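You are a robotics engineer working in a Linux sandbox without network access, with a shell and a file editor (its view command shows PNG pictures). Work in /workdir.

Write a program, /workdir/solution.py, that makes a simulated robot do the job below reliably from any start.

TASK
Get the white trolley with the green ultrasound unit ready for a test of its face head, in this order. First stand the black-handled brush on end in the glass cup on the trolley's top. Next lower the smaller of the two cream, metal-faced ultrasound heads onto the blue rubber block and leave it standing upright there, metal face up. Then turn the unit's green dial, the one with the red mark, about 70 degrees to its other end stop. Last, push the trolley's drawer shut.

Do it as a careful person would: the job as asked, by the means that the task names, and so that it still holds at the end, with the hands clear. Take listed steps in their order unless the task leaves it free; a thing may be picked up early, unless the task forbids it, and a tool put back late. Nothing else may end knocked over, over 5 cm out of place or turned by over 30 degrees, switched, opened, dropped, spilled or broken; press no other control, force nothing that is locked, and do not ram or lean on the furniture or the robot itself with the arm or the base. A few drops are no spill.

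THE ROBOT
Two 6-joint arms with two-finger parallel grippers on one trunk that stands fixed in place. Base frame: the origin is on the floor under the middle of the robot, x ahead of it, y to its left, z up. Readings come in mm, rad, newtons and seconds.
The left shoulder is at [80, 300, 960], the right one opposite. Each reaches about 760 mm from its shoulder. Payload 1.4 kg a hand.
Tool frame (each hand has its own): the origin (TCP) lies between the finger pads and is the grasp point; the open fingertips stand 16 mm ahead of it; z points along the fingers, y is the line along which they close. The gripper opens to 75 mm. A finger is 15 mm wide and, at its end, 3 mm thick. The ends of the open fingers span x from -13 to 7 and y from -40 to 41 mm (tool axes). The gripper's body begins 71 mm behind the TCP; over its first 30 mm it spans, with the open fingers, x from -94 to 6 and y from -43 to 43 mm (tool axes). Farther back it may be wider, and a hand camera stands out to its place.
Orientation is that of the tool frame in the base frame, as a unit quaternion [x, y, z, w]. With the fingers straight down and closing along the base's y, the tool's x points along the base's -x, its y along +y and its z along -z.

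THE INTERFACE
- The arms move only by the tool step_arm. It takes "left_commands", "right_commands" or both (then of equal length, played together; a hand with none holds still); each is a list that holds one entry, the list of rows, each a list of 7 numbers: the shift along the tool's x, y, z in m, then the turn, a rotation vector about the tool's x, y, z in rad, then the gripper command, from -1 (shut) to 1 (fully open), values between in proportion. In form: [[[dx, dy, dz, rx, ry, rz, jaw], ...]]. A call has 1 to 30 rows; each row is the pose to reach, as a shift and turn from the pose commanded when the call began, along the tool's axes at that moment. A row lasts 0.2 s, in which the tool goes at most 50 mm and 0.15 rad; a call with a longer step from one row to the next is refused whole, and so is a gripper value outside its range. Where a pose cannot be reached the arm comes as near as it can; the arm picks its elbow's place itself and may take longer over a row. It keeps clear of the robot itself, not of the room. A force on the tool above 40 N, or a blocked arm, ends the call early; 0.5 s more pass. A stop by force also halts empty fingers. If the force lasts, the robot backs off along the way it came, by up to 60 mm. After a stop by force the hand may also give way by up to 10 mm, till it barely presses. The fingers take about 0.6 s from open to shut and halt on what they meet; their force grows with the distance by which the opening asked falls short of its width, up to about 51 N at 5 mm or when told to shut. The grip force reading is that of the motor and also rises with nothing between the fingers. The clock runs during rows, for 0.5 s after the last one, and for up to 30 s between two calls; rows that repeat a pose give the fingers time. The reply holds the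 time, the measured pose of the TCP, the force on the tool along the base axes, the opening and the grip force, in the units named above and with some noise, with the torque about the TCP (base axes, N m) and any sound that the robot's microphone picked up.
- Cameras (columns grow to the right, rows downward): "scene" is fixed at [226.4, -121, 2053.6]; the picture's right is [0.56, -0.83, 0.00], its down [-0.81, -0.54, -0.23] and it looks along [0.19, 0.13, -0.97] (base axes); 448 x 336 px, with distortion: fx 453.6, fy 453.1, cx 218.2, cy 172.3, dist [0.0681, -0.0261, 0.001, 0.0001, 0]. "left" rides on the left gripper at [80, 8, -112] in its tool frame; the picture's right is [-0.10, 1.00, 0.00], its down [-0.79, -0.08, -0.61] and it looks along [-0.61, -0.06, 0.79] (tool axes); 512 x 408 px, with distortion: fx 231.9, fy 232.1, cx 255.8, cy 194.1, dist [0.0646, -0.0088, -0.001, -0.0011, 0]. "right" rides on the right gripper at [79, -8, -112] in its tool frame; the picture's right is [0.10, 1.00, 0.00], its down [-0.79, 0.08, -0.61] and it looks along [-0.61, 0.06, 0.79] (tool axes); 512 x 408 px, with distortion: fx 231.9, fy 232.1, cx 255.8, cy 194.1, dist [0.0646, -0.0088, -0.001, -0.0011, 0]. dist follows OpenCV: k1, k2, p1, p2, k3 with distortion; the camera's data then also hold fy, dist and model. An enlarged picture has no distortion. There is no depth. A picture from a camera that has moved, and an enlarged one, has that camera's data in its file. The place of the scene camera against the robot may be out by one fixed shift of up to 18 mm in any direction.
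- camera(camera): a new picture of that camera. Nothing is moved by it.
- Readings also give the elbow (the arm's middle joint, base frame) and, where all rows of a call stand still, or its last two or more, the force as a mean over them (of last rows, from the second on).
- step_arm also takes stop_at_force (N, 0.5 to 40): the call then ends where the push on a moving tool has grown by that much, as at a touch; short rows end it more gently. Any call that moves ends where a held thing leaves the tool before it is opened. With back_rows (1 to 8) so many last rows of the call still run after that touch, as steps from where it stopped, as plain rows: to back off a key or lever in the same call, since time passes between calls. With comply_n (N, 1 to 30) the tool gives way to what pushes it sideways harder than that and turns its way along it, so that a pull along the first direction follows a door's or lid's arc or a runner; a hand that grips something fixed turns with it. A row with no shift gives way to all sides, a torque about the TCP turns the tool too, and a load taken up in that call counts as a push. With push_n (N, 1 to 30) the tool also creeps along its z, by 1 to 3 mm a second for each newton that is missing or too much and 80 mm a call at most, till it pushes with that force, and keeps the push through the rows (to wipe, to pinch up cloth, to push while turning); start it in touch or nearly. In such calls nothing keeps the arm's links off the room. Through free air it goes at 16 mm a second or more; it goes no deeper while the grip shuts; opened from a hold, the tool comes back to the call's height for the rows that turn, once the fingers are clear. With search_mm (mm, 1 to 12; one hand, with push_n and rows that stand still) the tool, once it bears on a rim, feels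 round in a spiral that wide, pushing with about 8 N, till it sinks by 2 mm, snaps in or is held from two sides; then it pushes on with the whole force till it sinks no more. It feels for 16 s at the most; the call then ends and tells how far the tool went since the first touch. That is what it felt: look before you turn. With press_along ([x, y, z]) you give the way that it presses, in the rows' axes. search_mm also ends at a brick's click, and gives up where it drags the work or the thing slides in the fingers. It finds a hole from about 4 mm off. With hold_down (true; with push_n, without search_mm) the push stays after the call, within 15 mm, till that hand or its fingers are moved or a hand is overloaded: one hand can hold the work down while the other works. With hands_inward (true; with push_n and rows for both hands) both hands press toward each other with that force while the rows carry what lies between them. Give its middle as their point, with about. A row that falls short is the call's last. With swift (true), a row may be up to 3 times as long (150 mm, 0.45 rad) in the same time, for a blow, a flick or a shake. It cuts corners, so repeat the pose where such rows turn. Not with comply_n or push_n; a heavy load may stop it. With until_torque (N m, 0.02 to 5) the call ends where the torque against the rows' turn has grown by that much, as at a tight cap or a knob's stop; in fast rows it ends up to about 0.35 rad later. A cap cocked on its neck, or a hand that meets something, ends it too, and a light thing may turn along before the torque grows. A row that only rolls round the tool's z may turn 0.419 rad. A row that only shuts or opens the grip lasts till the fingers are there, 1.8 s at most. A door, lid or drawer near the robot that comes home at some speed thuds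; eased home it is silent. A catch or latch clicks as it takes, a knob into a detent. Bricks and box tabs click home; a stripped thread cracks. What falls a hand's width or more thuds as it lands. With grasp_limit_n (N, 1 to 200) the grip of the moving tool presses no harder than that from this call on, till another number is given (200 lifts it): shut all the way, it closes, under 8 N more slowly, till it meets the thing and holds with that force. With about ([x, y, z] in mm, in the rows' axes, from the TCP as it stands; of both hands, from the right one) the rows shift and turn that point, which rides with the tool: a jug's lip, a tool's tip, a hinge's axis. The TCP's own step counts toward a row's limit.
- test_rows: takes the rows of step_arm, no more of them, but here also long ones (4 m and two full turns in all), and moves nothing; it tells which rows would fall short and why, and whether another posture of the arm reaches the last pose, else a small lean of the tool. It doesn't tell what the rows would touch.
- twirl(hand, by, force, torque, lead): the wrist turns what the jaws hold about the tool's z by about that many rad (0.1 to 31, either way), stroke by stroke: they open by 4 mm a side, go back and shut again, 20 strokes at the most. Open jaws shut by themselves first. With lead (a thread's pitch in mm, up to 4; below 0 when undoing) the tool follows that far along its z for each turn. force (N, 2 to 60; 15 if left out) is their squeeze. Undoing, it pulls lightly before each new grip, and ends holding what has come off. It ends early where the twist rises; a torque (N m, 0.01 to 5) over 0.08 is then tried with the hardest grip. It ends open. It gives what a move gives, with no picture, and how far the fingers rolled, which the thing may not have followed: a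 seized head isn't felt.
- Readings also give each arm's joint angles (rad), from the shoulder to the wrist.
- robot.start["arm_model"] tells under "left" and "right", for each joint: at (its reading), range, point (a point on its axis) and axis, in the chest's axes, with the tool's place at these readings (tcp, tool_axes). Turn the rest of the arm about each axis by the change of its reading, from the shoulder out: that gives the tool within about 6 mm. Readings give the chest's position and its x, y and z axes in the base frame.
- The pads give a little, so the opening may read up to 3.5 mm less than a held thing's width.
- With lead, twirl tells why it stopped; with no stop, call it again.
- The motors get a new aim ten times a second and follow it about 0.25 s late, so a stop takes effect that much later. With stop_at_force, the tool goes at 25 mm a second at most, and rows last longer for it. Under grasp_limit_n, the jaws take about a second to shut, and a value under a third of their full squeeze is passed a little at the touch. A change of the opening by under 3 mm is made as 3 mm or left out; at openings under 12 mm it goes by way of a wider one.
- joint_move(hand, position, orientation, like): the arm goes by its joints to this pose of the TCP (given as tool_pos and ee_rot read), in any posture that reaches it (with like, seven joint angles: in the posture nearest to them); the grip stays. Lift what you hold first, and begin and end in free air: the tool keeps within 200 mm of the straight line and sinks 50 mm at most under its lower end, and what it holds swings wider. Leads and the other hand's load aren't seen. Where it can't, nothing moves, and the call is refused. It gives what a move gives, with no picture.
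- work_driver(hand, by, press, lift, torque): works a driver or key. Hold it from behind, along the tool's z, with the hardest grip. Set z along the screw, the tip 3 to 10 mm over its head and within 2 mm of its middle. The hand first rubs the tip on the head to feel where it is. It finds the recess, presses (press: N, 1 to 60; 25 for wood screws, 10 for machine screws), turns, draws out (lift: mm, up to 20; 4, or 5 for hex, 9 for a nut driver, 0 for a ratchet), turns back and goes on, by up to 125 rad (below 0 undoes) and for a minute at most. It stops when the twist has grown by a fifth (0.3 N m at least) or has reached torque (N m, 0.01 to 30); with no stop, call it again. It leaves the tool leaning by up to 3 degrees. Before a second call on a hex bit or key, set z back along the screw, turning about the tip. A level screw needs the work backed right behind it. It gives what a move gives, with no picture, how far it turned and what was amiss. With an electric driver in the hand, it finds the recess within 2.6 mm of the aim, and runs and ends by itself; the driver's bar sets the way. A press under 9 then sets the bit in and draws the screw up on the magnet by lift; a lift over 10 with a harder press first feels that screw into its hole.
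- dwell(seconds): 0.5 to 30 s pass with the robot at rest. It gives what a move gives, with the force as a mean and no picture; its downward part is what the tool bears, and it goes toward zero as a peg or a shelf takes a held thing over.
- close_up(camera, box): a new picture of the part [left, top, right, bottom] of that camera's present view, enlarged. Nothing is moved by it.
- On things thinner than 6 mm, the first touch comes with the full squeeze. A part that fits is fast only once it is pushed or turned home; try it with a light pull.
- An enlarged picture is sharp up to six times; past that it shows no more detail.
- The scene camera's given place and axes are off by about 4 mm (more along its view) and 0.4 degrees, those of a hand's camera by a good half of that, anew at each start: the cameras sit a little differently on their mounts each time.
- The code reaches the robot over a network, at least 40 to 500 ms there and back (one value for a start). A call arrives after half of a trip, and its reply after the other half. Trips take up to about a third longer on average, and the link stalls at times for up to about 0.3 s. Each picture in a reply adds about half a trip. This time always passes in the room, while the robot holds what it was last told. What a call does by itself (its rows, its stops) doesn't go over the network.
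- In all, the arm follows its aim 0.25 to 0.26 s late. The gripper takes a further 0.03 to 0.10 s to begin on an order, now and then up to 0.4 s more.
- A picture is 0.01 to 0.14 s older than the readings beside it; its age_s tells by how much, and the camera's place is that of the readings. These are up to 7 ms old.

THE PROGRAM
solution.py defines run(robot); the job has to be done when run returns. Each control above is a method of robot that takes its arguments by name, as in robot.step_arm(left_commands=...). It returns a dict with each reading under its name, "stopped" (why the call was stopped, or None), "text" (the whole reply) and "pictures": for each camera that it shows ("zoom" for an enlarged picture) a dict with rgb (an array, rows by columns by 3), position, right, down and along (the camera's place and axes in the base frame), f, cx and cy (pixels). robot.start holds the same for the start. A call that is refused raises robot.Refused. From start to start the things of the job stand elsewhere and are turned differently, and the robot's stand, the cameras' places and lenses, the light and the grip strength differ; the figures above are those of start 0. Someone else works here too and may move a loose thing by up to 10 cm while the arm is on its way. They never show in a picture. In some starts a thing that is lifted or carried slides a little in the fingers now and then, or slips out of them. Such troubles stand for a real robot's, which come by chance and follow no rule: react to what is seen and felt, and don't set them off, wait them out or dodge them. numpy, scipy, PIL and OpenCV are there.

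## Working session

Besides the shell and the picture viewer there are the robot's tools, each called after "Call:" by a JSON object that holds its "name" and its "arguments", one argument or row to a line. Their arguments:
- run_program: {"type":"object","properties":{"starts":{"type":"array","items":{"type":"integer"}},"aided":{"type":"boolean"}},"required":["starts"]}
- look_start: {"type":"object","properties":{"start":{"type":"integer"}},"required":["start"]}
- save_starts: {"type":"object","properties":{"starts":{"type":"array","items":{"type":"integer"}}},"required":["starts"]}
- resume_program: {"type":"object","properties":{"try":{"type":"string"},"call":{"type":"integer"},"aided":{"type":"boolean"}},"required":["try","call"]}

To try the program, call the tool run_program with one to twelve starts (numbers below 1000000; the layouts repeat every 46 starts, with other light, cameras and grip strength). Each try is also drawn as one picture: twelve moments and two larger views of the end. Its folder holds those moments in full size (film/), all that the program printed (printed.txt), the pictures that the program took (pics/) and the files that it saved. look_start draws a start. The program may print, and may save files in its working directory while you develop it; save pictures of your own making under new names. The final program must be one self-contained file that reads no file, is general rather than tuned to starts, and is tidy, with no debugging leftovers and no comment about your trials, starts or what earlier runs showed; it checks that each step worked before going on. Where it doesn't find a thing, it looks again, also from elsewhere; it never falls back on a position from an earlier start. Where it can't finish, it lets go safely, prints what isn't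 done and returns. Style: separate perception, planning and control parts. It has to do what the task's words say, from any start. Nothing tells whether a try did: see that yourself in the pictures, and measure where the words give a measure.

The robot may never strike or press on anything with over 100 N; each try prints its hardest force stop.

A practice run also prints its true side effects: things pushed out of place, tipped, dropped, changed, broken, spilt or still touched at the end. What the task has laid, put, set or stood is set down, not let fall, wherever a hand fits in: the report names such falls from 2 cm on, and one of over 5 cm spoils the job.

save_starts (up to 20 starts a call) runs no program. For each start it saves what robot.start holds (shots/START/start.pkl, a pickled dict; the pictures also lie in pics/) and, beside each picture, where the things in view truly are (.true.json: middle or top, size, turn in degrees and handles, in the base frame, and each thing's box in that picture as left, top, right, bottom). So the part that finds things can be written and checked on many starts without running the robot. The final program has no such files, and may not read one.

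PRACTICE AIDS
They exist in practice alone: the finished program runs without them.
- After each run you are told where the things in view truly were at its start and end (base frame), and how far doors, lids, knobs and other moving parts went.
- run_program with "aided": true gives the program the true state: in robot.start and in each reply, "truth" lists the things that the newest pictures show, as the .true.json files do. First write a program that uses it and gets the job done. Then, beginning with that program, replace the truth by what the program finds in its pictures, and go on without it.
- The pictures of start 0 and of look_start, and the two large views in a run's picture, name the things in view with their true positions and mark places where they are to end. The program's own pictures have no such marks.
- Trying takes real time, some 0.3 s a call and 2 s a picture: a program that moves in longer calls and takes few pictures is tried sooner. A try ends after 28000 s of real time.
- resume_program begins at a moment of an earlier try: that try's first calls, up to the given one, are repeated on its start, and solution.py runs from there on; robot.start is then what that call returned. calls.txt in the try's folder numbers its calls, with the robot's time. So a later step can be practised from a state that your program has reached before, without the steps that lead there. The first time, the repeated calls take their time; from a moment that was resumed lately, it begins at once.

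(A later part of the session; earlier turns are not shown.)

Call:
{"name": "run_program", "arguments": {
  "starts": [2024,2025,2026,2027,2028,2029,2030,2031,2032,2033,2034,2035]
}}

```text
start 2024: the program ran to its end; ended at 280 s after 131 calls; force stops 0; side effects: none; picture: runs/035_start2024/film.png
truly, at the start (base frame, mm): mask brush middle [591.0, -117.0, 770.0], turned 139.0 degrees; stick cup middle [477.0, 251.0, 810.0], turned -135.0 degrees; face ultrasound head middle [378.0, 81.0, 834.0], turned -135.0 degrees; test block middle [410.0, 170.0, 783.0], turned -135.0 degrees; ultrasound unit head dial middle [660.0, -146.0, 853.0], turned to 0.0 degrees (shut 0.0, open 70.0); white trolley drawer middle [505.0, -61.0, 671.0], slid to 100.0 (shut 0.0, open 270.0); lip wands box middle [548.0, 315.0, 796.0], turned -45.0 degrees; ultrasound unit power button middle [479.0, 48.0, 857.0], slid to -0.0 (shut 0.0, open 2.0); ultrasound unit start button middle [578.0, -51.0, 857.0], slid to -0.0 (shut 0.0, open 2.0); eye shield middle [426.0, 103.0, 654.0], turned -49.0 degrees; ultrasound unit cord middle [687.0, 326.0, 763.0]; body ultrasound head middle [598.0, 194.0, 1106.0], turned -135.0 degrees; gel pad sachet middle [556.0, -120.0, 651.0], turned -42.0 degrees; eye shield middle [379.0, 53.0, 654.0], turned -41.0 degrees; gel pad sachet middle [624.0, -188.0, 651.0], turned -42.0 degrees; gel pad sachet middle [489.0, -53.0, 651.0], turned -46.0 degrees
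truly, at the end (base frame, mm): mask brush middle [458.0, 262.0, 854.0], turned 142.0 degrees; stick cup middle [477.0, 251.0, 810.0], turned -135.0 degrees; face ultrasound head middle [413.0, 168.0, 870.0], turned -150.0 degrees; test block middle [410.0, 170.0, 783.0], turned -135.0 degrees; ultrasound unit head dial middle [660.0, -146.0, 853.0], turned to 70.0 degrees (shut 0.0, open 70.0); white trolley drawer middle [576.0, 10.0, 671.0], slid to 0.0 (shut 0.0, open 270.0); lip wands box middle [548.0, 315.0, 796.0], turned -45.0 degrees; body ultrasound head middle [598.0, 194.0, 1106.0], turned -135.0 degrees
truly, parts that move: ultrasound unit head dial turns from 0 (shut) to 70 (open) degrees: 0 at the start, 0 to 70 on the way, 70 at the end; white trolley drawer slides from 0 (shut) to 270 (open) mm: 100 at the start, 0 to 100 on the way, 0 at the end; ultrasound unit power button slides from 0 (shut) to 2 (open) mm: -0 at the start, -0 to -0 on the way, -0 at the end; ultrasound unit start button slides from 0 (shut) to 2 (open) mm: -0 at the start, -0 to -0 on the way, -0 at the end
The job is done.

start 2025: the program ran to its end; ended at 274 s after 130 calls; force stops 0; side effects: none; picture: runs/035_start2025/film.png
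truly, at the start (base frame, mm): mask brush middle [605.0, -142.0, 770.0], turned -58.0 degrees; stick cup middle [477.0, 251.0, 810.0], turned -135.0 degrees; face ultrasound head middle [378.0, 81.0, 834.0], turned -135.0 degrees; test block middle [410.0, 170.0, 783.0], turned -135.0 degrees; ultrasound unit head dial middle [660.0, -146.0, 853.0], turned to 0.0 degrees (shut 0.0, open 70.0); white trolley drawer middle [505.0, -61.0, 671.0], slid to 100.0 (shut 0.0, open 270.0); lip wands box middle [548.0, 315.0, 796.0], turned -45.0 degrees; ultrasound unit power button middle [479.0, 48.0, 857.0], slid to -0.0 (shut 0.0, open 2.0); eye shield middle [426.0, 103.0, 654.0], turned -49.0 degrees; ultrasound unit start button middle [578.0, -51.0, 857.0], slid to -0.0 (shut 0.0, open 2.0); ultrasound unit cord middle [687.0, 326.0, 763.0]; body ultrasound head middle [598.0, 194.0, 1106.0], turned -135.0 degrees; gel pad sachet middle [556.0, -120.0, 651.0], turned -42.0 degrees; eye shield middle [379.0, 53.0, 654.0], turned -41.0 degrees; gel pad sachet middle [624.0, -188.0, 651.0], turned -42.0 degrees; gel pad sachet middle [489.0, -53.0, 651.0], turned -46.0 degrees
truly, at the end (base frame, mm): mask brush middle [494.0, 261.0, 849.0], turned 29.0 degrees; stick cup middle [477.0, 251.0, 810.0], turned -135.0 degrees; face ultrasound head middle [411.0, 165.0, 870.0], turned -151.0 degrees; test block middle [410.0, 170.0, 783.0], turned -135.0 degrees; ultrasound unit head dial middle [660.0, -146.0, 853.0], turned to 70.0 degrees (shut 0.0, open 70.0); white trolley drawer middle [576.0, 10.0, 671.0], slid to 0.0 (shut 0.0, open 270.0); lip wands box middle [548.0, 315.0, 796.0], turned -45.0 degrees; body ultrasound head middle [598.0, 194.0, 1106.0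], turned -135.0 degrees
truly, parts that move: ultrasound unit head dial turns from 0 (shut) to 70 (open) degrees: 0 at the start, 0 to 70 on the way, 70 at the end; white trolley drawer slides from 0 (shut) to 270 (open) mm: 100 at the start, 0 to 100 on the way, 0 at the end; ultrasound unit power button slides from 0 (shut) to 2 (open) mm: -0 at the start, -0 to -0 on the way, -0 at the end; ultrasound unit start button slides from 0 (shut) to 2 (open) mm: -0 at the start, -0 to -0 on the way, -0 at the end
The job is done.

start 2026: the program ran to its end; ended at 252 s after 135 calls; force stops 0; side effects: none; picture: runs/035_start2026/film.png
truly, at the start (base frame, mm): mask brush middle [566.0, -178.0, 770.0], turned -51.0 degrees; stick cup middle [483.0, 163.0, 810.0], turned -136.0 degrees; face ultrasound head middle [378.0, 11.0, 834.0], turned -135.0 degrees; test block middle [410.0, 99.0, 783.0], turned -135.0 degrees; ultrasound unit head dial middle [660.0, -217.0, 853.0], turned to 0.0 degrees (shut 0.0, open 70.0); white trolley drawer middle [505.0, -131.0, 671.0], slid to 100.0 (shut 0.0, open 270.0); lip wands box middle [548.0, 244.0, 796.0], turned -45.0 degrees; ultrasound unit start button middle [578.0, -122.0, 857.0], slid to -0.0 (shut 0.0, open 2.0); ultrasound unit power button middle [479.0, -23.0, 857.0], slid to -0.0 (shut 0.0, open 2.0); gel pad sachet middle [556.0, -191.0, 651.0], turned -42.0 degrees; gel pad sachet middle [489.0, -124.0, 651.0], turned -46.0 degrees; ultrasound unit cord middle [687.0, 255.0, 763.0]; gel pad sachet middle [624.0, -259.0, 651.0], turned -42.0 degrees; eye shield middle [426.0, 32.0, 654.0], turned -49.0 degrees; body ultrasound head middle [598.0, 124.0, 1106.0], turned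 -135.0 degrees; eye shield middle [379.0, -18.0, 654.0], turned -41.0 degrees
truly, at the end (base frame, mm): mask brush middle [500.0, 171.0, 850.0], turned 38.0 degrees; stick cup middle [483.0, 164.0, 810.0], turned -136.0 degrees; face ultrasound head middle [410.0, 97.0, 870.0], turned -150.0 degrees; test block middle [410.0, 99.0, 783.0], turned -135.0 degrees; ultrasound unit head dial middle [660.0, -217.0, 853.0], turned to 70.0 degrees (shut 0.0, open 70.0); white trolley drawer middle [576.0, -61.0, 671.0], slid to -0.0 (shut 0.0, open 270.0); lip wands box middle [548.0, 244.0, 796.0], turned -45.0 degrees; body ultrasound head middle [598.0, 124.0, 1106.0], turned -135.0 degrees
truly, parts that move: ultrasound unit head dial turns from 0 (shut) to 70 (open) degrees: 0 at the start, 0 to 70 on the way, 70 at the end; white trolley drawer slides from 0 (shut) to 270 (open) mm: 100 at the start, -0 to 100 on the way, -0 at the end; ultrasound unit start button slides from 0 (shut) to 2 (open) mm: -0 at the start, -0 to -0 on the way, -0 at the end; ultrasound unit power button slides from 0 (shut) to 2 (open) mm: -0 at the start, -0 to -0 on the way, -0 at the end
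The job is done.

start 2027: the program ran to its end; ended at 237 s after 126 calls; force stops 0; side effects: none; picture: runs/035_start2027/film.png
truly, at the start (base frame, mm): mask brush middle [542.0, -154.0, 770.0], turned 120.0 degrees; stick cup middle [484.0, 182.0, 810.0], turned -15.0 degrees; face ultrasound head middle [396.0, -13.0, 834.0], turned 49.0 degrees; test block middle [410.0, 99.0, 783.0], turned -135.0 degrees; ultrasound unit head dial middle [660.0, -217.0, 853.0], turned to 0.0 degrees (shut 0.0, open 70.0); white trolley drawer middle [505.0, -131.0, 671.0], slid to 100.0 (shut 0.0, open 270.0); lip wands box middle [548.0, 244.0, 796.0], turned -45.0 degrees; ultrasound unit start button middle [578.0, -122.0, 857.0], slid to -0.0 (shut 0.0, open 2.0); ultrasound unit power button middle [479.0, -23.0, 857.0], slid to -0.0 (shut 0.0, open 2.0); gel pad sachet middle [556.0, -191.0, 651.0], turned -42.0 degrees; gel pad sachet middle [489.0, -124.0, 651.0], turned -46.0 degrees; ultrasound unit cord middle [687.0, 255.0, 763.0]; gel pad sachet middle [624.0, -259.0, 651.0], turned -42.0 degrees; eye shield middle [426.0, 32.0, 654.0], turned -49.0 degrees; body ultrasound head middle [598.0, 124.0, 1106.0], turned -135.0 degrees; eye shield middle [379.0, -18.0, 654.0], turned -41.0 degrees
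truly, at the end (base frame, mm): mask brush middle [497.0, 197.0, 849.0], turned 46.0 degrees; stick cup middle [484.0, 183.0, 810.0], turned -15.0 degrees; face ultrasound head middle [411.0, 98.0, 870.0], turned 49.0 degrees; test block middle [410.0, 99.0, 783.0], turned -135.0 degrees; ultrasound unit head dial middle [660.0, -217.0, 853.0], turned to 70.0 degrees (shut 0.0, open 70.0); white trolley drawer middle [576.0, -61.0, 671.0], slid to 0.0 (shut 0.0, open 270.0); lip wands box middle [548.0, 244.0, 796.0], turned -45.0 degrees; body ultrasound head middle [598.0, 124.0, 1106.0], turned -135.0 degrees; ultrasound unit start button middle [578.0, -122.0, 857.0], slid to -0.0 (shut 0.0, open 2.0)
truly, parts that move: ultrasound unit head dial turns from 0 (shut) to 70 (open) degrees: 0 at the start, 0 to 70 on the way, 70 at the end; white trolley drawer slides from 0 (shut) to 270 (open) mm: 100 at the start, 0 to 100 on the way, 0 at the end; ultrasound unit start button slides from 0 (shut) to 2 (open) mm: -0 at the start, -0 to -0 on the way, -0 at the end; ultrasound unit power button slides from 0 (shut) to 2 (open) mm: -0 at the start, -0 to -0 on the way, -0 at the end
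The job is done.

start 2028: the program ran to its end; ended at 276 s after 147 calls; force stops 0; side effects: none; picture: runs/035_start2028/film.png
truly, at the start (base frame, mm): mask brush middle [581.0, -122.0, 770.0], turned 119.0 degrees; stick cup middle [477.0, 251.0, 810.0], turned -135.0 degrees; face ultrasound head middle [378.0, 81.0, 834.0], turned -135.0 degrees; test block middle [410.0, 170.0, 783.0], turned -135.0 degrees; ultrasound unit head dial middle [660.0, -146.0, 853.0], turned to 0.0 degrees (shut 0.0, open 70.0); white trolley drawer middle [505.0, -61.0, 671.0], slid to 100.0 (shut 0.0, open 270.0); lip wands box middle [548.0, 315.0, 796.0], turned -45.0 degrees; ultrasound unit power button middle [479.0, 48.0, 857.0], slid to -0.0 (shut 0.0, open 2.0); eye shield middle [426.0, 103.0, 654.0], turned -49.0 degrees; ultrasound unit start button middle [578.0, -51.0, 857.0], slid to -0.0 (shut 0.0, open 2.0); ultrasound unit cord middle [687.0, 326.0, 763.0]; body ultrasound head middle [598.0, 194.0, 1106.0], turned -135.0 degrees; gel pad sachet middle [556.0, -120.0, 651.0], turned -42.0 degrees; eye shield middle [379.0, 53.0, 654.0], turned -41.0 degrees; gel pad sachet middle [624.0, -188.0, 651.0], turned -42.0 degrees; gel pad sachet middle [489.0, -53.0, 651.0], turned -46.0 degrees
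truly, at the end (base frame, mm): mask brush middle [493.0, 262.0, 849.0], turned 32.0 degrees; stick cup middle [478.0, 251.0, 810.0], turned -135.0 degrees; face ultrasound head middle [410.0, 172.0, 870.0], turned -150.0 degrees; test block middle [410.0, 170.0, 783.0], turned -135.0 degrees; ultrasound unit head dial middle [660.0, -146.0, 853.0], turned to 70.0 degrees (shut 0.0, open 70.0); white trolley drawer middle [576.0, 10.0, 671.0], slid to 0.0 (shut 0.0, open 270.0); lip wands box middle [548.0, 315.0, 796.0], turned -45.0 degrees; body ultrasound head middle [598.0, 194.0, 1106.0], turned -135.0 degrees
truly, parts that move: ultrasound unit head dial turns from 0 (shut) to 70 (open) degrees: 0 at the start, 0 to 70 on the way, 70 at the end; white trolley drawer slides from 0 (shut) to 270 (open) mm: 100 at the start, 0 to 100 on the way, 0 at the end; ultrasound unit power button slides from 0 (shut) to 2 (open) mm: -0 at the start, -0 to -0 on the way, -0 at the end; ultrasound unit start button slides from 0 (shut) to 2 (open) mm: -0 at the start, -0 to -0 on the way, -0 at the end
The job is done.

start 2029: the program ran to its end; ended at 259 s after 135 calls; force stops 0; side effects: none; picture: runs/035_start2029/film.png
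truly, at the start (base frame, mm): mask brush middle [468.0, -13.0, 770.0], turned -44.0 degrees; stick cup middle [477.0, 251.0, 810.0], turned -135.0 degrees; face ultrasound head middle [378.0, 81.0, 834.0], turned -135.0 degrees; test block middle [410.0, 170.0, 783.0], turned -135.0 degrees; ultrasound unit head dial middle [660.0, -146.0, 853.0], turned to 0.0 degrees (shut 0.0, open 70.0); white trolley drawer middle [505.0, -61.0, 671.0], slid to 100.0 (shut 0.0, open 270.0); lip wands box middle [548.0, 315.0, 796.0], turned -45.0 degrees; ultrasound unit power button middle [479.0, 48.0, 857.0], slid to -0.0 (shut 0.0, open 2.0); eye shield middle [426.0, 103.0, 654.0], turned -49.0 degrees; ultrasound unit start button middle [578.0, -51.0, 857.0], slid to -0.0 (shut 0.0, open 2.0); ultrasound unit cord middle [687.0, 326.0, 763.0]; body ultrasound head middle [598.0, 194.0, 1106.0], turned -135.0 degrees; gel pad sachet middle [556.0, -120.0, 651.0], turned -42.0 degrees; eye shield middle [379.0, 53.0, 654.0], turned -41.0 degrees; gel pad sachet middle [624.0, -188.0, 651.0], turned -42.0 degrees; gel pad sachet middle [489.0, -53.0, 651.0], turned -46.0 degrees
truly, at the end (base frame, mm): mask brush middle [491.0, 265.0, 850.0], turned 30.0 degrees; stick cup middle [478.0, 251.0, 810.0], turned -135.0 degrees; face ultrasound head middle [411.0, 165.0, 870.0], turned -139.0 degrees; test block middle [410.0, 170.0, 783.0], turned -135.0 degrees; ultrasound unit head dial middle [660.0, -146.0, 853.0], turned to 70.0 degrees (shut 0.0, open 70.0); white trolley drawer middle [576.0, 10.0, 671.0], slid to 0.0 (shut 0.0, open 270.0); lip wands box middle [548.0, 315.0, 796.0], turned -45.0 degrees; body ultrasound head middle [598.0, 194.0, 1106.0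], turned -135.0 degrees
truly, parts that move: ultrasound unit head dial turns from 0 (shut) to 70 (open) degrees: 0 at the start, 0 to 70 on the way, 70 at the end; white trolley drawer slides from 0 (shut) to 270 (open) mm: 100 at the start, 0 to 100 on the way, 0 at the end; ultrasound unit power button slides from 0 (shut) to 2 (open) mm: -0 at the start, -0 to -0 on the way, -0 at the end; ultrasound unit start button slides from 0 (shut) to 2 (open) mm: -0 at the start, -0 to -0 on the way, -0 at the end
Setback: the left arm was stopped: stopped in row 8 (left hand): the held thing left the tool; the commanded pose is now the measured one
The job is done.

start 2030: the program ran to its end; ended at 326 s after 142 calls; force stops 0; side effects: none; picture: runs/035_start2030/film.png
truly, at the start (base frame, mm): mask brush middle [468.0, -11.0, 770.0], turned 127.0 degrees; stick cup middle [477.0, 251.0, 810.0], turned -135.0 degrees; face ultrasound head middle [378.0, 81.0, 834.0], turned -135.0 degrees; test block middle [410.0, 170.0, 783.0], turned -135.0 degrees; ultrasound unit head dial middle [660.0, -146.0, 853.0], turned to 0.0 degrees (shut 0.0, open 70.0); white trolley drawer middle [505.0, -61.0, 671.0], slid to 100.0 (shut 0.0, open 270.0); lip wands box middle [548.0, 315.0, 796.0], turned -45.0 degrees; ultrasound unit power button middle [479.0, 48.0, 857.0], slid to -0.0 (shut 0.0, open 2.0); ultrasound unit start button middle [578.0, -51.0, 857.0], slid to -0.0 (shut 0.0, open 2.0); eye shield middle [426.0, 103.0, 654.0], turned -49.0 degrees; ultrasound unit cord middle [687.0, 326.0, 763.0]; body ultrasound head middle [598.0, 194.0, 1106.0], turned -135.0 degrees; gel pad sachet middle [556.0, -120.0, 651.0], turned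 -42.0 degrees; eye shield middle [379.0, 53.0, 654.0], turned -41.0 degrees; gel pad sachet middle [624.0, -188.0, 651.0], turned -42.0 degrees; gel pad sachet middle [489.0, -53.0, 651.0], turned -46.0 degrees
truly, at the end (base frame, mm): mask brush middle [491.0, 237.0, 848.0], turned -45.0 degrees; stick cup middle [477.0, 251.0, 810.0], turned -135.0 degrees; face ultrasound head middle [409.0, 172.0, 870.0], turned -150.0 degrees; test block middle [410.0, 170.0, 783.0], turned -135.0 degrees; ultrasound unit head dial middle [660.0, -146.0, 853.0], turned to 70.0 degrees (shut 0.0, open 70.0); white trolley drawer middle [576.0, 10.0, 671.0], slid to 0.0 (shut 0.0, open 270.0); lip wands box middle [548.0, 315.0, 796.0], turned -45.0 degrees; body ultrasound head middle [598.0, 194.0, 1106.0], turned -135.0 degrees
truly, parts that move: ultrasound unit head dial turns from 0 (shut) to 70 (open) degrees: 0 at the start, 0 to 70 on the way, 70 at the end; white trolley drawer slides from 0 (shut) to 270 (open) mm: 100 at the start, 0 to 100 on the way, 0 at the end; ultrasound unit power button slides from 0 (shut) to 2 (open) mm: -0 at the start, -0 to -0 on the way, -0 at the end; ultrasound unit start button slides from 0 (shut) to 2 (open) mm: -0 at the start, -0 to -0 on the way, -0 at the end
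The job is done.

start 2031: the program ran to its end; ended at 276 s after 130 calls; force stops 0; side effects: none; picture: runs/035_start2031/film.png
truly, at the start (base frame, mm): mask brush middle [525.0, -72.0, 770.0], turned 148.0 degrees; stick cup middle [477.0, 251.0, 810.0], turned -135.0 degrees; face ultrasound head middle [378.0, 81.0, 834.0], turned -135.0 degrees; test block middle [410.0, 170.0, 783.0], turned -135.0 degrees; white trolley drawer middle [505.0, -61.0, 671.0], slid to 100.0 (shut 0.0, open 270.0); lip wands box middle [548.0, 315.0, 796.0], turned -45.0 degrees; eye shield middle [426.0, 103.0, 654.0], turned -49.0 degrees; ultrasound unit start button middle [578.0, -51.0, 857.0], slid to -0.0 (shut 0.0, open 2.0); body ultrasound head middle [598.0, 194.0, 1106.0], turned -135.0 degrees; gel pad sachet middle [556.0, -120.0, 651.0], turned -42.0 degrees; eye shield middle [379.0, 53.0, 654.0], turned -41.0 degrees; gel pad sachet middle [624.0, -188.0, 651.0], turned -42.0 degrees; gel pad sachet middle [489.0, -53.0, 651.0], turned -46.0 degrees; ultrasound unit middle [672.0, 42.0, 979.0], turned -45.0 degrees; gel pad sachet middle [586.0, 41.0, 651.0], turned -46.0 degrees; hand lotion bottle middle [509.0, 276.0, 491.0], turned -86.0 degrees
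truly, at the end (base frame, mm): mask brush middle [471.0, 270.0, 851.0], turned 110.0 degrees; stick cup middle [477.0, 251.0, 810.0], turned -135.0 degrees; face ultrasound head middle [410.0, 167.0, 870.0], turned -151.0 degrees; test block middle [410.0, 170.0, 783.0], turned -135.0 degrees; white trolley drawer middle [576.0, 10.0, 671.0], slid to 0.0 (shut 0.0, open 270.0); lip wands box middle [548.0, 315.0, 796.0], turned -45.0 degrees; body ultrasound head middle [598.0, 194.0, 1106.0], turned -135.0 degrees
truly, parts that move: white trolley drawer slides from 0 (shut) to 270 (open) mm: 100 at the start, 0 to 100 on the way, 0 at the end; ultrasound unit start button slides from 0 (shut) to 2 (open) mm: -0 at the start, -0 to -0 on the way, -0 at the end; ultrasound unit head dial turns from 0 (shut) to 70 (open) degrees: 0 at the start, 0 to 70 on the way, 70 at the end; ultrasound unit power button slides from 0 (shut) to 2 (open) mm: -0 at the start, -0 to -0 on the way, -0 at the end
The job is done.

start 2032: the program ran to its end; ended at 227 s after 103 calls; force stops 0; side effects: mask brush is still touched; picture: runs/035_start2032/film.png
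truly, at the start (base frame, mm): mask brush middle [546.0, -157.0, 770.0], turned -45.0 degrees; stick cup middle [495.0, 167.0, 810.0], turned -83.0 degrees; face ultrasound head middle [378.0, 11.0, 834.0], turned -135.0 degrees; test block middle [410.0, 99.0, 783.0], turned -135.0 degrees; white trolley drawer middle [505.0, -131.0, 671.0], slid to 100.0 (shut 0.0, open 270.0); lip wands box middle [548.0, 244.0, 796.0], turned -45.0 degrees; ultrasound unit start button middle [578.0, -122.0, 857.0], slid to -0.0 (shut 0.0, open 2.0); gel pad sachet middle [556.0, -191.0, 651.0], turned -42.0 degrees; gel pad sachet middle [489.0, -124.0, 651.0], turned -46.0 degrees; ultrasound unit cord middle [687.0, 255.0, 763.0]; gel pad sachet middle [624.0, -259.0, 651.0], turned -42.0 degrees; eye shield middle [426.0, 32.0, 654.0], turned -49.0 degrees; body ultrasound head middle [598.0, 124.0, 1106.0], turned -135.0 degrees; eye shield middle [379.0, -18.0, 654.0], turned -41.0 degrees; ultrasound unit middle [672.0, -28.0, 979.0], turned -45.0 degrees; gel pad sachet middle [653.0, -98.0, 651.0], turned -44.0 degrees
truly, at the end (base frame, mm): mask brush middle [508.0, -166.0, 785.0], turned -43.0 degrees; stick cup middle [495.0, 167.0, 810.0], turned -83.0 degrees; face ultrasound head middle [378.0, 11.0, 834.0], turned -135.0 degrees; test block middle [410.0, 99.0, 783.0], turned -135.0 degrees; ultrasound unit head dial middle [660.0, -217.0, 853.0], turned to 0.0 degrees (shut 0.0, open 70.0); white trolley drawer middle [505.0, -131.0, 671.0], slid to 100.0 (shut 0.0, open 270.0); ultrasound unit start button middle [578.0, -122.0, 857.0], slid to -0.0 (shut 0.0, open 2.0); gel pad sachet middle [556.0, -191.0, 651.0], turned -42.0 degrees; gel pad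 sachet middle [489.0, -124.0, 651.0], turned -46.0 degrees; gel pad sachet middle [624.0, -259.0, 651.0], turned -42.0 degrees; ultrasound unit power button middle [479.0, -23.0, 857.0], slid to -0.0 (shut 0.0, open 2.0); gel pad sachet middle [586.0, -29.0, 651.0], turned -46.0 degrees; gel pad sachet middle [719.0, -165.0, 651.0], turned -48.0 degrees; ultrasound unit middle [672.0, -28.0, 979.0], turned -45.0 degrees; eye shield middle [379.0, -18.0, 654.0], turned -41.0 degrees; eye shield middle [426.0, 32.0, 654.0], turned -49.0 degrees
truly, parts that move: white trolley drawer slides from 0 (shut) to 270 (open) mm: 100 at the start, 100 to 100 on the way, 100 at the end; ultrasound unit start button slides from 0 (shut) to 2 (open) mm: -0 at the start, -0 to -0 on the way, -0 at the end; ultrasound unit head dial turns from 0 (shut) to 70 (open) degrees: 0 at the start, 0 to 0 on the way, 0 at the end; ultrasound unit power button slides from 0 (shut) to 2 (open) mm: -0 at the start, -0 to -0 on the way, -0 at the end
Setback: the right arm was stopped: it did not arrive
Setback: the right arm was stopped: it did not arrive
Setback: the right arm was stopped: it did not arrive
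Setback: the right arm was stopped: it did not arrive
Setback: the right arm was stopped: it did not arrive
Setback: the right arm was stopped: it did not arrive
Setback: the right arm was stopped: it did not arrive
Setback: the right arm was stopped: it did not arrive
Setback: the right arm was stopped: it did not arrive
Setback: the right arm was stopped: it did not arrive
Stopped: no attempt worked. Not done: stand the brush in the cup; set the face head on the block; turn the dial; shut the drawer; see that it all still holds
Setback: the right arm was stopped: it did not arrive
Setback: the right arm was stopped: it did not arrive
Setback: the right arm was stopped: it did not arrive
Setback: the right arm was stopped: it did not arrive
Setback: the right arm was stopped: it did not arrive
Setback: the right arm was stopped: it did not arrive
Setback: the right arm was stopped: it did not arrive
Setback: the right arm was stopped: it did not arrive
Setback: the right arm was stopped: it did not arrive
Setback: the right arm was stopped: it did not arrive
The hands could not be cleared: no attempt worked

start 2033: the program ran to its end; ended at 116 s after 56 calls; force stops 0; side effects: none; picture: runs/035_start2033/film.png
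truly, at the start (base frame, mm): mask brush middle [546.0, -87.0, 770.0], turned -45.0 degrees; stick cup middle [489.0, 255.0, 810.0], turned -130.0 degrees; face ultrasound head middle [445.0, 16.0, 834.0], turned -34.0 degrees; test block middle [394.0, 148.0, 783.0], turned -138.0 degrees; ultrasound unit head dial middle [660.0, -146.0, 853.0], turned to 0.0 degrees (shut 0.0, open 70.0); white trolley drawer middle [505.0, -61.0, 671.0], slid to 100.0 (shut 0.0, open 270.0); lip wands box middle [548.0, 315.0, 796.0], turned -45.0 degrees; eye shield middle [426.0, 103.0, 654.0], turned -49.0 degrees; ultrasound unit start button middle [578.0, -51.0, 857.0], slid to -0.0 (shut 0.0, open 2.0); ultrasound unit cord middle [687.0, 326.0, 763.0]; body ultrasound head middle [598.0, 194.0, 1106.0], turned -135.0 degrees; gel pad sachet middle [556.0, -120.0, 651.0], turned -42.0 degrees; eye shield middle [379.0, 53.0, 654.0], turned -41.0 degrees; gel pad sachet middle [624.0, -188.0, 651.0], turned -42.0 degrees; gel pad sachet middle [489.0, -53.0, 651.0], turned -46.0 degrees; ultrasound unit middle [672.0, 42.0, 979.0], turned -45.0 degrees
truly, at the end (base frame, mm): mask brush middle [622.0, -70.0, 770.0], turned -44.0 degrees; stick cup middle [489.0, 255.0, 810.0], turned -130.0 degrees; face ultrasound head middle [445.0, 16.0, 834.0], turned -34.0 degrees; test block middle [394.0, 148.0, 783.0], turned -138.0 degrees; ultrasound unit head dial middle [660.0, -146.0, 853.0], turned to 0.0 degrees (shut 0.0, open 70.0); white trolley drawer middle [505.0, -61.0, 671.0], slid to 100.0 (shut 0.0, open 270.0); lip wands box middle [548.0, 315.0, 796.0], turned -45.0 degrees; body ultrasound head middle [598.0, 194.0, 1106.0], turned -135.0 degrees
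truly, parts that move: ultrasound unit head dial turns from 0 (shut) to 70 (open) degrees: 0 at the start, 0 to 0 on the way, 0 at the end; white trolley drawer slides from 0 (shut) to 270 (open) mm: 100 at the start, 100 to 100 on the way, 100 at the end; ultrasound unit start button slides from 0 (shut) to 2 (open) mm: -0 at the start, -0 to -0 on the way, -0 at the end; ultrasound unit power button slides from 0 (shut) to 2 (open) mm: -0 at the start, -0 to -0 on the way, -0 at the end
Setback: the brush is not where it was
Stopped: the brush is out of reach. Not done: stand the brush in the cup; set the face head on the block; turn the dial; shut the drawer; see that it all still holds

start 2034: the program ran to its end; ended at 312 s after 135 calls; force stops 0; side effects: none; picture: runs/035_start2034/film.png
truly, at the start (base frame, mm): mask brush middle [492.0, 6.0, 770.0], turned 135.0 degrees; stick cup middle [477.0, 251.0, 810.0], turned -135.0 degrees; face ultrasound head middle [378.0, 81.0, 834.0], turned -135.0 degrees; test block middle [410.0, 170.0, 783.0], turned -135.0 degrees; ultrasound unit head dial middle [660.0, -146.0, 853.0], turned to 0.0 degrees (shut 0.0, open 70.0); white trolley drawer middle [505.0, -61.0, 671.0], slid to 100.0 (shut 0.0, open 270.0); lip wands box middle [548.0, 315.0, 796.0], turned -45.0 degrees; ultrasound unit power button middle [479.0, 48.0, 857.0], slid to -0.0 (shut 0.0, open 2.0); eye shield middle [426.0, 103.0, 654.0], turned -49.0 degrees; ultrasound unit start button middle [578.0, -51.0, 857.0], slid to -0.0 (shut 0.0, open 2.0); body ultrasound head middle [598.0, 194.0, 1106.0], turned -135.0 degrees; gel pad sachet middle [556.0, -120.0, 651.0], turned -42.0 degrees; eye shield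 middle [379.0, 53.0, 654.0], turned -41.0 degrees; gel pad sachet middle [624.0, -188.0, 651.0], turned -42.0 degrees; gel pad sachet middle [489.0, -53.0, 651.0], turned -46.0 degrees; ultrasound unit middle [672.0, 42.0, 979.0], turned -45.0 degrees
truly, at the end (base frame, mm): mask brush middle [493.0, 263.0, 850.0], turned 27.0 degrees; stick cup middle [478.0, 251.0, 810.0], turned -135.0 degrees; face ultrasound head middle [410.0, 169.0, 870.0], turned -135.0 degrees; test block middle [410.0, 170.0, 783.0], turned -135.0 degrees; ultrasound unit head dial middle [660.0, -146.0, 853.0], turned to 69.9 degrees (shut 0.0, open 70.0); white trolley drawer middle [576.0, 10.0, 671.0], slid to 0.0 (shut 0.0, open 270.0); lip wands box middle [548.0, 315.0, 796.0], turned -45.0 degrees
truly, parts that move: ultrasound unit head dial turns from 0 (shut) to 70 (open) degrees: 0 at the start, 0 to 70 on the way, 69.9 at the end; white trolley drawer slides from 0 (shut) to 270 (open) mm: 100 at the start, 0 to 100 on the way, 0 at the end; ultrasound unit power button slides from 0 (shut) to 2 (open) mm: -0 at the start, -0 to -0 on the way, -0 at the end; ultrasound unit start button slides from 0 (shut) to 2 (open) mm: -0 at the start, -0 to -0 on the way, -0 at the end
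The job is done.

start 2035: the program ran to its end; ended at 285 s after 122 calls; force stops 0; side effects: none; picture: runs/035_start2035/film.png
truly, at the start (base frame, mm): mask brush middle [541.0, -154.0, 770.0], turned 139.0 degrees; stick cup middle [476.0, 193.0, 810.0], turned -117.0 degrees; face ultrasound head middle [378.0, 11.0, 834.0], turned -135.0 degrees; test block middle [410.0, 99.0, 783.0], turned -135.0 degrees; ultrasound unit head dial middle [660.0, -217.0, 853.0], turned to 0.0 degrees (shut 0.0, open 70.0); white trolley drawer middle [505.0, -131.0, 671.0], slid to 100.0 (shut 0.0, open 270.0); lip wands box middle [548.0, 244.0, 796.0], turned -45.0 degrees; ultrasound unit power button middle [479.0, -23.0, 857.0], slid to -0.0 (shut 0.0, open 2.0); gel pad sachet middle [556.0, -191.0, 651.0], turned -42.0 degrees; gel pad sachet middle [489.0, -124.0, 651.0], turned -46.0 degrees; ultrasound unit cord middle [687.0, 255.0, 763.0]; gel pad sachet middle [624.0, -259.0, 651.0], turned -42.0 degrees; eye shield middle [426.0, 32.0, 654.0], turned -49.0 degrees; body ultrasound head middle [598.0, 124.0, 1106.0], turned -135.0 degrees; eye shield middle [379.0, -18.0, 654.0], turned -41.0 degrees; ultrasound unit middle [672.0, -28.0, 979.0], turned -45.0 degrees
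truly, at the end (base frame, mm): mask brush middle [493.0, 206.0, 854.0], turned 38.0 degrees; stick cup middle [476.0, 193.0, 810.0], turned -117.0 degrees; face ultrasound head middle [406.0, 99.0, 870.0], turned -135.0 degrees; test block middle [410.0, 99.0, 783.0], turned -135.0 degrees; ultrasound unit head dial middle [660.0, -217.0, 853.0], turned to 70.0 degrees (shut 0.0, open 70.0); white trolley drawer middle [576.0, -61.0, 671.0], slid to 0.0 (shut 0.0, open 270.0); lip wands box middle [548.0, 244.0, 796.0], turned -45.0 degrees
truly, parts that move: ultrasound unit head dial turns from 0 (shut) to 70 (open) degrees: 0 at the start, 0 to 70 on the way, 70 at the end; white trolley drawer slides from 0 (shut) to 270 (open) mm: 100 at the start, 0 to 100 on the way, 0 at the end; ultrasound unit power button slides from 0 (shut) to 2 (open) mm: -0 at the start, -0 to -0 on the way, -0 at the end; ultrasound unit start button slides from 0 (shut) to 2 (open) mm: -0 at the start, -0 to -0 on the way, -0 at the end
The job is done.
```

View /workdir/runs/035_start2032/film.png

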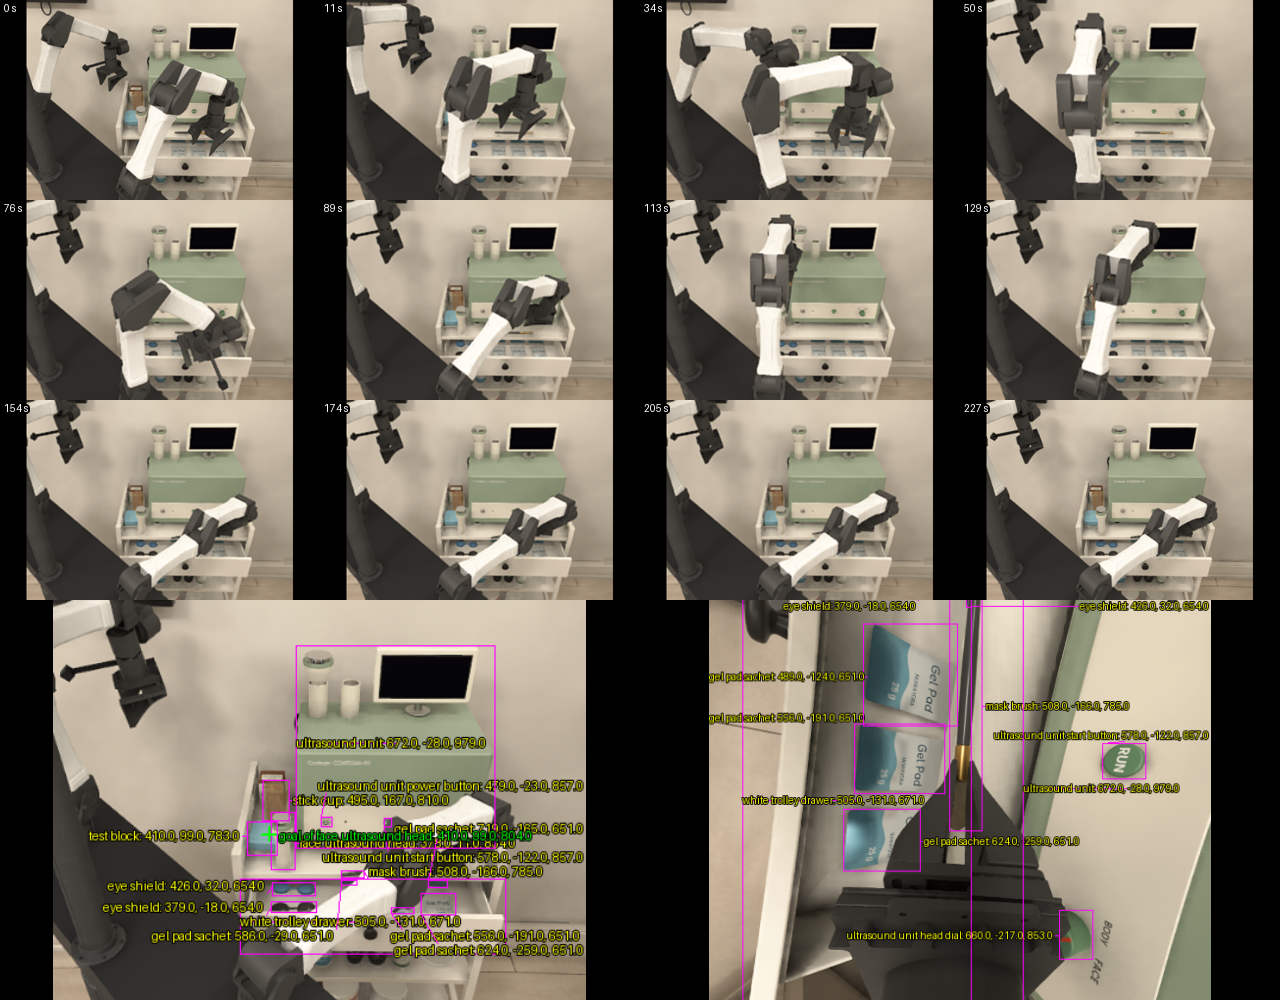

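```bash
cd /workdir && ls runs/035_start2032 && cut -c1-260 runs/035_start2032/calls.txt | sed -n 1,110p
```

```text
calls.txt
film
film.png
pics
printed.txt
solution.py
1 2.3 s step_arm
2 4.8 s step_arm
3 5.3 s close_up
4 9.0 s close_up
5 10.6 s joint_move
6 13.3 s step_arm
7 14.5 s joint_move
8 19.5 s step_arm
9 19.9 s close_up
10 25.8 s step_arm
11 26.2 s close_up
12 34.4 s step_arm
13 34.8 s close_up
14 41.2 s step_arm
15 44.4 s step_arm
16 44.8 s close_up
17 50.3 s step_arm
18 50.7 s close_up
19 56.9 s step_arm
20 57.3 s close_up
21 70.9 s close_up
22 71.8 s close_up
23 72.4 s close_up
24 76.0 s step_arm
25 76.4 s close_up
26 77.1 s close_up
27 77.8 s close_up
28 78.6 s close_up
29 79.2 s close_up
30 79.8 s close_up
31 83.9 s step_arm
32 88.8 s step_arm
33 89.3 s close_up
34 92.5 s step_arm
35 92.9 s close_up
36 96.1 s step_arm
37 98.0 s step_arm
38 100.3 s step_arm
39 102.2 s step_arm
40 105.4 s step_arm
41 113.4 s step_arm
42 118.5 s step_arm
43 119.0 s close_up
44 119.6 s close_up
45 129.4 s step_arm
46 135.2 s step_arm
47 136.7 s step_arm
48 137.9 s joint_move
49 140.0 s step_arm
50 141.5 s step_arm
51 142.7 s joint_move
52 144.8 s step_arm
53 146.4 s step_arm
54 147.5 s joint_move
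55 149.4 s step_arm
56 151.0 s step_arm
57 152.2 s joint_move
58 154.3 s step_arm
59 155.8 s step_arm
60 156.9 s joint_move
61 159.0 s step_arm
62 160.6 s step_arm
63 161.7 s joint_move
64 163.9 s step_arm
65 165.4 s step_arm
66 166.5 s joint_move
67 168.7 s step_arm
68 170.2 s step_arm
69 171.4 s joint_move
70 173.5 s step_arm
71 175.0 s step_arm
72 176.2 s joint_move
73 178.5 s step_arm
74 180.0 s step_arm
75 181.2 s joint_move
76 183.3 s step_arm
77 184.8 s step_arm
78 185.9 s joint_move
79 188.1 s step_arm
80 189.6 s step_arm
81 190.7 s joint_move
82 192.8 s step_arm
83 194.4 s step_arm
84 195.5 s joint_move
85 197.6 s step_arm
86 199.2 s step_arm
87 200.3 s joint_move
88 202.4 s step_arm
89 204.0 s step_arm
90 205.1 s joint_move
91 207.2 s step_arm
92 208.8 s step_arm
93 209.9 s joint_move
94 212.0 s step_arm
95 213.5 s step_arm
96 214.7 s joint_move
97 216.8 s step_arm
98 218.3 s step_arm
99 219.4 s joint_move
100 221.6 s step_arm
101 223.1 s step_arm
102 224.2 s joint_move
103 226.4 s step_arm
```

```bash
cd /workdir && cat src/6_control.py
```

```text
# ======================================================================================================================
# Control
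# ======================================================================================================================

class Trouble(Exception):
    """A step can't be finished."""


class Setback(Exception):
    """An attempt at a step went wrong; another may follow."""


Hold = namedtuple('Hold', 'name pose way_back opening')
WIDTHS = {'brush': (4, 14), 'head': (26, 54), 'dial': (16, 26)}
WEIGHTS = {'brush': 0.1, 'head': 1.9}


class Hand:
    """Moves one arm along true joint angles, allowing for what its readings miss and for its friction."""
    FRICTION = np.array([0.2, 0.5, 0.48, 0.34, 0.38, 0.3]) * DEG
    STIFFNESS = np.array([80., 80., 80., 10., 10., 10.]) * 1000
    ROW = np.array([0.14] * 3 + [46.] * 3)

    def __init__(self, robot, side, readings):
        self.robot, self.side, self.readings, self.arm = robot, side, readings, Arm(side)
        self.calibration, self.hold, self.clicks = None, None, 0
        self.way, self.trim, self.opening, self.moves = np.zeros(6), np.zeros(6), OPEN, 0
        self.aim, self.aim_known = self.read(), False

    def read_tool(self):
        turn = Rotation.from_quat(self.readings[self.side + '_ee_rot']).as_matrix()
        return pose(turn, self.readings[self.side + '_tool_pos'])

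    def read(self):
        return self.arm.solve(self.read_tool())[0]

    def width(self):
        return self.readings[self.side + '_grip_width']

    def force(self):
        return length(self.readings[self.side + '_wrist_force'])

    def has_hold(self):
        return bool(self.hold) and WIDTHS[self.hold.name][0] < self.width() < WIDTHS[self.hold.name][1]

    def joints(self):
        return self.read() + self.calibration.bias(self.side, self.read(), self.way)

    def trolley(self):
        return self.calibration.trolley(self.side)

    def tool(self):
        return inverse(self.trolley()) @ self.arm.tool(self.joints())

    def command(self, q, way, force=0 * UP):
        """The aim that brings the arm to rest at true angles q, arriving that way, with its load and a force."""
        read = q - self.calibration.bias(self.side, q - self.calibration.offsets(self.side), way)
        strain = self.strain(q, force + (WEIGHTS[self.hold.name] if self.hold else 0) * UP)
        return np.clip(read + self.FRICTION * way + strain + self.trim, self.arm.low + 0.005, self.arm.high - 0.005)

    def strain(self, q, force):
        """How far the aim has to lie beyond angles q for the soft joints to exert a force (N) at the tool."""
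        places = (inverse(self.trolley()) @ self.arm.tool(q[..., None, :] + 1e-4 * np.eye(7, 6, -1)))[..., :3, 3]
        return (places[..., 1:, :] - places[..., :1, :]) @ force / 1e-4 / self.STIFFNESS

    def play(self, aims, **options):
        """Sends aims as rows. A stop or a row that falls short is a setback."""
        for first in range(0, len(aims), 30):
            steps = inverse(self.arm.tool(self.aim)) @ self.arm.tool(np.array(aims[first:first + 30]))
            jaw = np.full(len(steps), 2 * self.opening / OPEN - 1)
            rows = np.c_[steps[:, :3, 3] / 1000, Rotation.from_matrix(steps[:, :3, :3]).as_rotvec(), jaw]
            try:
                reply = self.robot.step_arm(**{self.side + '_commands': [rows.tolist()]}, **options)
            except self.robot.Refused as refusal:
                self.lose_aim(refusal)
            self.readings.update(reply)
            self.aim, self.moves = aims[first:first + 30][-1], self.moves + 1
            self.clicks += 'click' in str(reply.get('heard'))
            short = 'out of reach' in reply['text']
            if reply['stopped'] or short and np.abs(rows[:, :6]).max() > 1e-6:
                self.lose_aim(reply['stopped'] or 'a pose was out of its reach')
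            self.aim_known &= not short

    def lose_aim(self, why):
        self.aim, self.aim_known, self.trim = self.read(), False, np.zeros(6)
        raise Setback(f'the {self.side} arm was stopped: {why}')

    def rows(self, aims, pace):
        """Rows along a fine line of aims, eased in and out; pace 1 is the fastest that a row allows."""
        tools = self.arm.tool(aims)
        steps = difference(tools[1:], tools[:-1]) / self.ROW
        effort = np.max([length(steps[:, :3]), length(steps[:, 3:]), np.abs(np.diff(aims, axis=0)).max(1) / 0.16], 0)
        done = np.r_[0, np.cumsum(effort + 1e-9)]
        count = int(done[-1] / pace) + 3
        speed = np.minimum(np.minimum(np.arange(count) + 1, count - np.arange(count)) / 2, 1)
        return list(np.stack([np.interp(np.cumsum(speed) / speed.sum() * done[-1], done, a) for a in aims.T], 1))

    def follow(self, waypoints, pace, corners=False, force=0 * UP):
        """Moves through true joint waypoints, slowing down at each if they are corners."""
        rows, before, aim = [], self.joints(), self.aim
        for leg in np.reshape(waypoints, (-1, 1, 6)) if corners else [waypoints]:
            points = np.r_[[before], leg]
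            fine = np.concatenate([np.linspace(a, b, int(np.abs(b - a).max() / 0.01) + 3)[1:]
                                   for a, b in zip(points, points[1:])])
            ways = []
            for q in fine:
                self.way, before = np.clip(self.way + (q - before) / (0.1 * DEG), -1, 1), q
                ways.append(self.way)
            aims = self.command(fine, np.array(ways), force)
            rows += self.rows(np.concatenate([np.linspace(aim, aims[0], 5), aims]), pace)
            aim = aims[-1]
        self.play(rows + [aim])

    def travel(self, route, pace):
        """Moves along a route through free air."""
        self.trim = np.zeros(6)
        self.follow(route[1:], pace, corners=True)
        if length(difference(self.arm.tool(self.joints()), self.arm.tool(route[-1]))[3:]) > 30:
            self.lose_aim('it did not arrive')

    def settle(self, q, tolerance):
        """Corrects the aim until the tool is at true angles q or bears on something."""
        for _ in range(3):
            miss = difference(self.arm.tool(q), self.arm.tool(self.joints()))
            if length(miss[3:]) < tolerance and length(miss[:3]) < tolerance * 0.6 * DEG or self.force() > 18:
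                break
            error = q - self.joints()
            way = np.where(np.abs(error) > 0.06 * DEG, np.sign(error), self.way)
            self.trim = np.clip(self.trim + np.where(way == self.way, 0.9, 0.3) * error, -3 * DEG, 3 * DEG)
            self.way = way
            self.play(self.rows(np.linspace(self.aim, self.command(q, way), 5), 0.5))

    def line(self, goal, pace, tolerance=None, force=0 * UP):
        """Moves the tool straight to a pose in the trolley's frame, or through several, pressing with a force.

        With a tolerance it is meant to arrive there; if it is held up, it goes back the way it came."""
        stops = np.concatenate([[self.tool()], np.reshape(goal, (-1, 4, 4))])
        tools = np.concatenate([slide(a, b, 8)[1:] for a, b in zip(stops, stops[1:])])
        q, bend = self.arm.solve(self.trolley() @ tools)
        course = np.r_[[self.joints()], q]
        if bend.min() < -0.02 or np.abs(np.diff(course, axis=0)).max() > 0.5:
            raise Setback(f'the {self.side} arm cannot go straight there')
        self.follow(q, pace, force=force)
        if tolerance and length((self.tool() - stops[-1])[:3, 3]) > 25:
            self.follow(course[length(q - self.joints()).argmin()::-1], pace)
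            raise Setback(f'something is in the way of the {self.side} hand')
        if tolerance:
            self.settle(q[-1], tolerance)

    def retreat(self, distance):
        """Draws the fingers straight back, by that much or as far as the arm allows."""
        tools = self.tool() @ shift(z=-np.linspace(0, distance, 9))
        q, bend = self.arm.solve(self.trolley() @ tools)
        able = np.cumprod((bend[1:] > 0) & (np.abs(np.diff(q, axis=0)).max(1) < 0.4), dtype=bool)
        if able.any():
            self.follow(q[1:][able], 0.3)

    def grip(self, opening, force=None):
        self.opening = opening
        self.play([self.aim] * 3, **({'grasp_limit_n': force} if force else {}))
        return self.width()

    def rise(self):
        """From the start: up and back, away from whatever is under the fingers."""
        tool = self.read_tool()
        self.play(self.rows(self.arm.solve(slide(tool, shift(x=-80, z=130) @ tool, 20))[0], 0.6))

    def swing_out(self):
        """From there: aside, out of the scene camera's view of the work."""
        self.play(self.rows(np.linspace(self.aim, self.arm.rest, 40), 0.6))

    def restate_aim(self):
        """Gives the arm its present aim as an absolute pose, since rows count from the aim."""
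        if not self.aim_known:
            tool = self.arm.tool(self.aim)
            try:
                self.readings.update(self.robot.joint_move(
                    hand=self.side, position=tool[:3, 3].tolist(),
                    orientation=Rotation.from_matrix(tool[:3, :3]).as_quat().tolist(),
                    like=list(self.readings[self.side + '_joint angles'])))
            except self.robot.Refused:
                return
            self.aim_known, self.moves = True, self.moves + 1

    def body(self, forearm_only):
        """The balls that make up the arm, in the trolley's frame."""
        parts = LINK_BALLS + ([] if forearm_only else [np.r_[PALM_BALLS, finger_balls(self.width())]])
        return self.arm.balls(self.joints(), parts, inverse(self.trolley()))


class Eyes:
    """Takes pictures, keeps the calibration up with them and turns them into views."""

    def __init__(self, robot, hands, screens, rng):
        self.robot, self.hands, self.screens, self.rng = robot, hands, screens, rng
        self.lenses = robot.start['pictures']
        self.mounts = {side: inverse(hand.read_tool()) @ given_pose(self.lenses[side]) for side, hand in hands.items()}
        self.mounts['scene'] = given_pose(self.lenses['scene'])
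        self.calibration, self.placed, self.white, self.aligned = None, {}, {}, dict.fromkeys(self.mounts, 0)

    def state(self, name):
        return (None, None) if name == 'scene' else (self.hands[name].read(), self.hands[name].way)

    def window(self, name, camera, point, span):
        """The box of the camera's picture that holds all within span of a point; None if the point is outside."""
        lens, local = self.lenses[name], carry(inverse(camera), [point])[0]
        size, slope = np.array(lens['rgb'].shape[1::-1]), local[:2] / max(local[Z], 1)
        bent = 1 + np.polyval(np.r_[lens.get('dist', [0, 0])[1::-1], 0], min(slope @ slope, 3))
        middle = slope * bent * lens['f'] + (lens['cx'], lens['cy'])
        if local[Z] < 40 or (np.abs(middle - size / 2) > size * 0.62).any():
            return None
        half = size * np.clip(span * lens['f'] / local[Z] / size[1] * np.hypot(1, length(slope)), 1 / 12, 0.5)
        middle = np.clip(middle, half, size - half)
        return np.r_[middle - half, middle + half].round().astype(int).tolist()

    def shoot(self, name, box=None):
        box = box or [0, 0, *self.lenses[name]['rgb'].shape[1::-1]]
        return Picture(self.robot.close_up(camera=name, box=box)['pictures']['zoom'])

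    def mask(self, name, picture, camera):
        """Marks what the robot itself hides."""
        picture.conceal(camera, np.concatenate([hand.body(side == name) for side, hand in self.hands.items()]))
        if name != 'scene':
            finger = np.array(FINGER_HULL) + (0, self.hands[name].width() / 2, 0)
            picture.conceal(self.calibration.mount(name), NO_BALLS, [PALM_HULL, finger, finger * (1, -1, 1)])

    def use(self, trolley):
        self.calibration = Calibration(trolley, {side: hand.arm for side, hand in self.hands.items()}, self.mounts)
        for hand in self.hands.values():
            hand.calibration = self.calibration

    def fit(self, name, picture):
        """Aligns a picture with the trolley; a good fit adds to the calibration."""
        guess, doubt = self.calibration.predict(name, *self.state(name))
        self.mask(name, picture, guess)
        picture.screens = self.screens() + (-6, 6, -6, 6, 0, 3)
        best = Alignment(guess, None, 0, 0)
        for slack, least in ((0, 0.42), (60, 0.5)):
            found = align(picture, guess, doubt + slack * Calibration.NOISE, self.rng)
            if found.count > max(25, 1.2 * best.count) and found.share > least:
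                best = found
            if best.share > 0.75:
                break
        if best.count:
            self.calibration.add(name, *self.state(name), best.camera, best.information)
            self.aligned[name] += 1
        return best.camera, best.count

    def find_trolley(self):
        wide, found = self.shoot('scene'), []
        for trolley in guess_trolley(wide):
            self.use(trolley)
            wide.cover[:] = 1e4
            camera, count = self.fit('scene', wide)
            found.append((count, self.calibration.trolley()))
        count, trolley = max(found, key=lambda entry: entry[0], default=(0, None))
        if count:
            self.use(trolley)
            camera = self.calibration.predict('scene')[0]
            picture = self.shoot('scene', self.window('scene', camera, (0, 130, 900), 360))
            camera, _ = self.fit('scene', picture)
            self.placed['scene'], self.white['scene'] = (0, camera), View(picture, camera).white
        return count > 0

    def view(self, name, point, span):
        """A fresh view of the surroundings of a point, or None if this camera isn't turned there."""
        moves = 0 if name == 'scene' else self.hands[name].moves
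        box = self.window(name, self.calibration.predict(name, *self.state(name))[0], point, span)
        if box is None:
            return None
        if self.placed.get(name, [None])[0] != moves:
            picture = self.shoot(name)
            camera, count = self.fit(name, picture)
            if not self.aligned[name]:
                return None
            view = View(picture, camera, self.white.get(name))
            self.placed[name], self.white[name] = (moves, camera), view.white
            if box[2] - box[0] > 0.6 * picture.size[0]:
                return view
        picture, camera = self.shoot(name, box), self.placed[name][1]
        self.mask(name, picture, camera)
        return View(picture, camera, self.white[name])

    def views(self, point, span, names=('left', 'right', 'scene')):
        return [view for view in (self.view(name, point, span) for name in names) if view]
```

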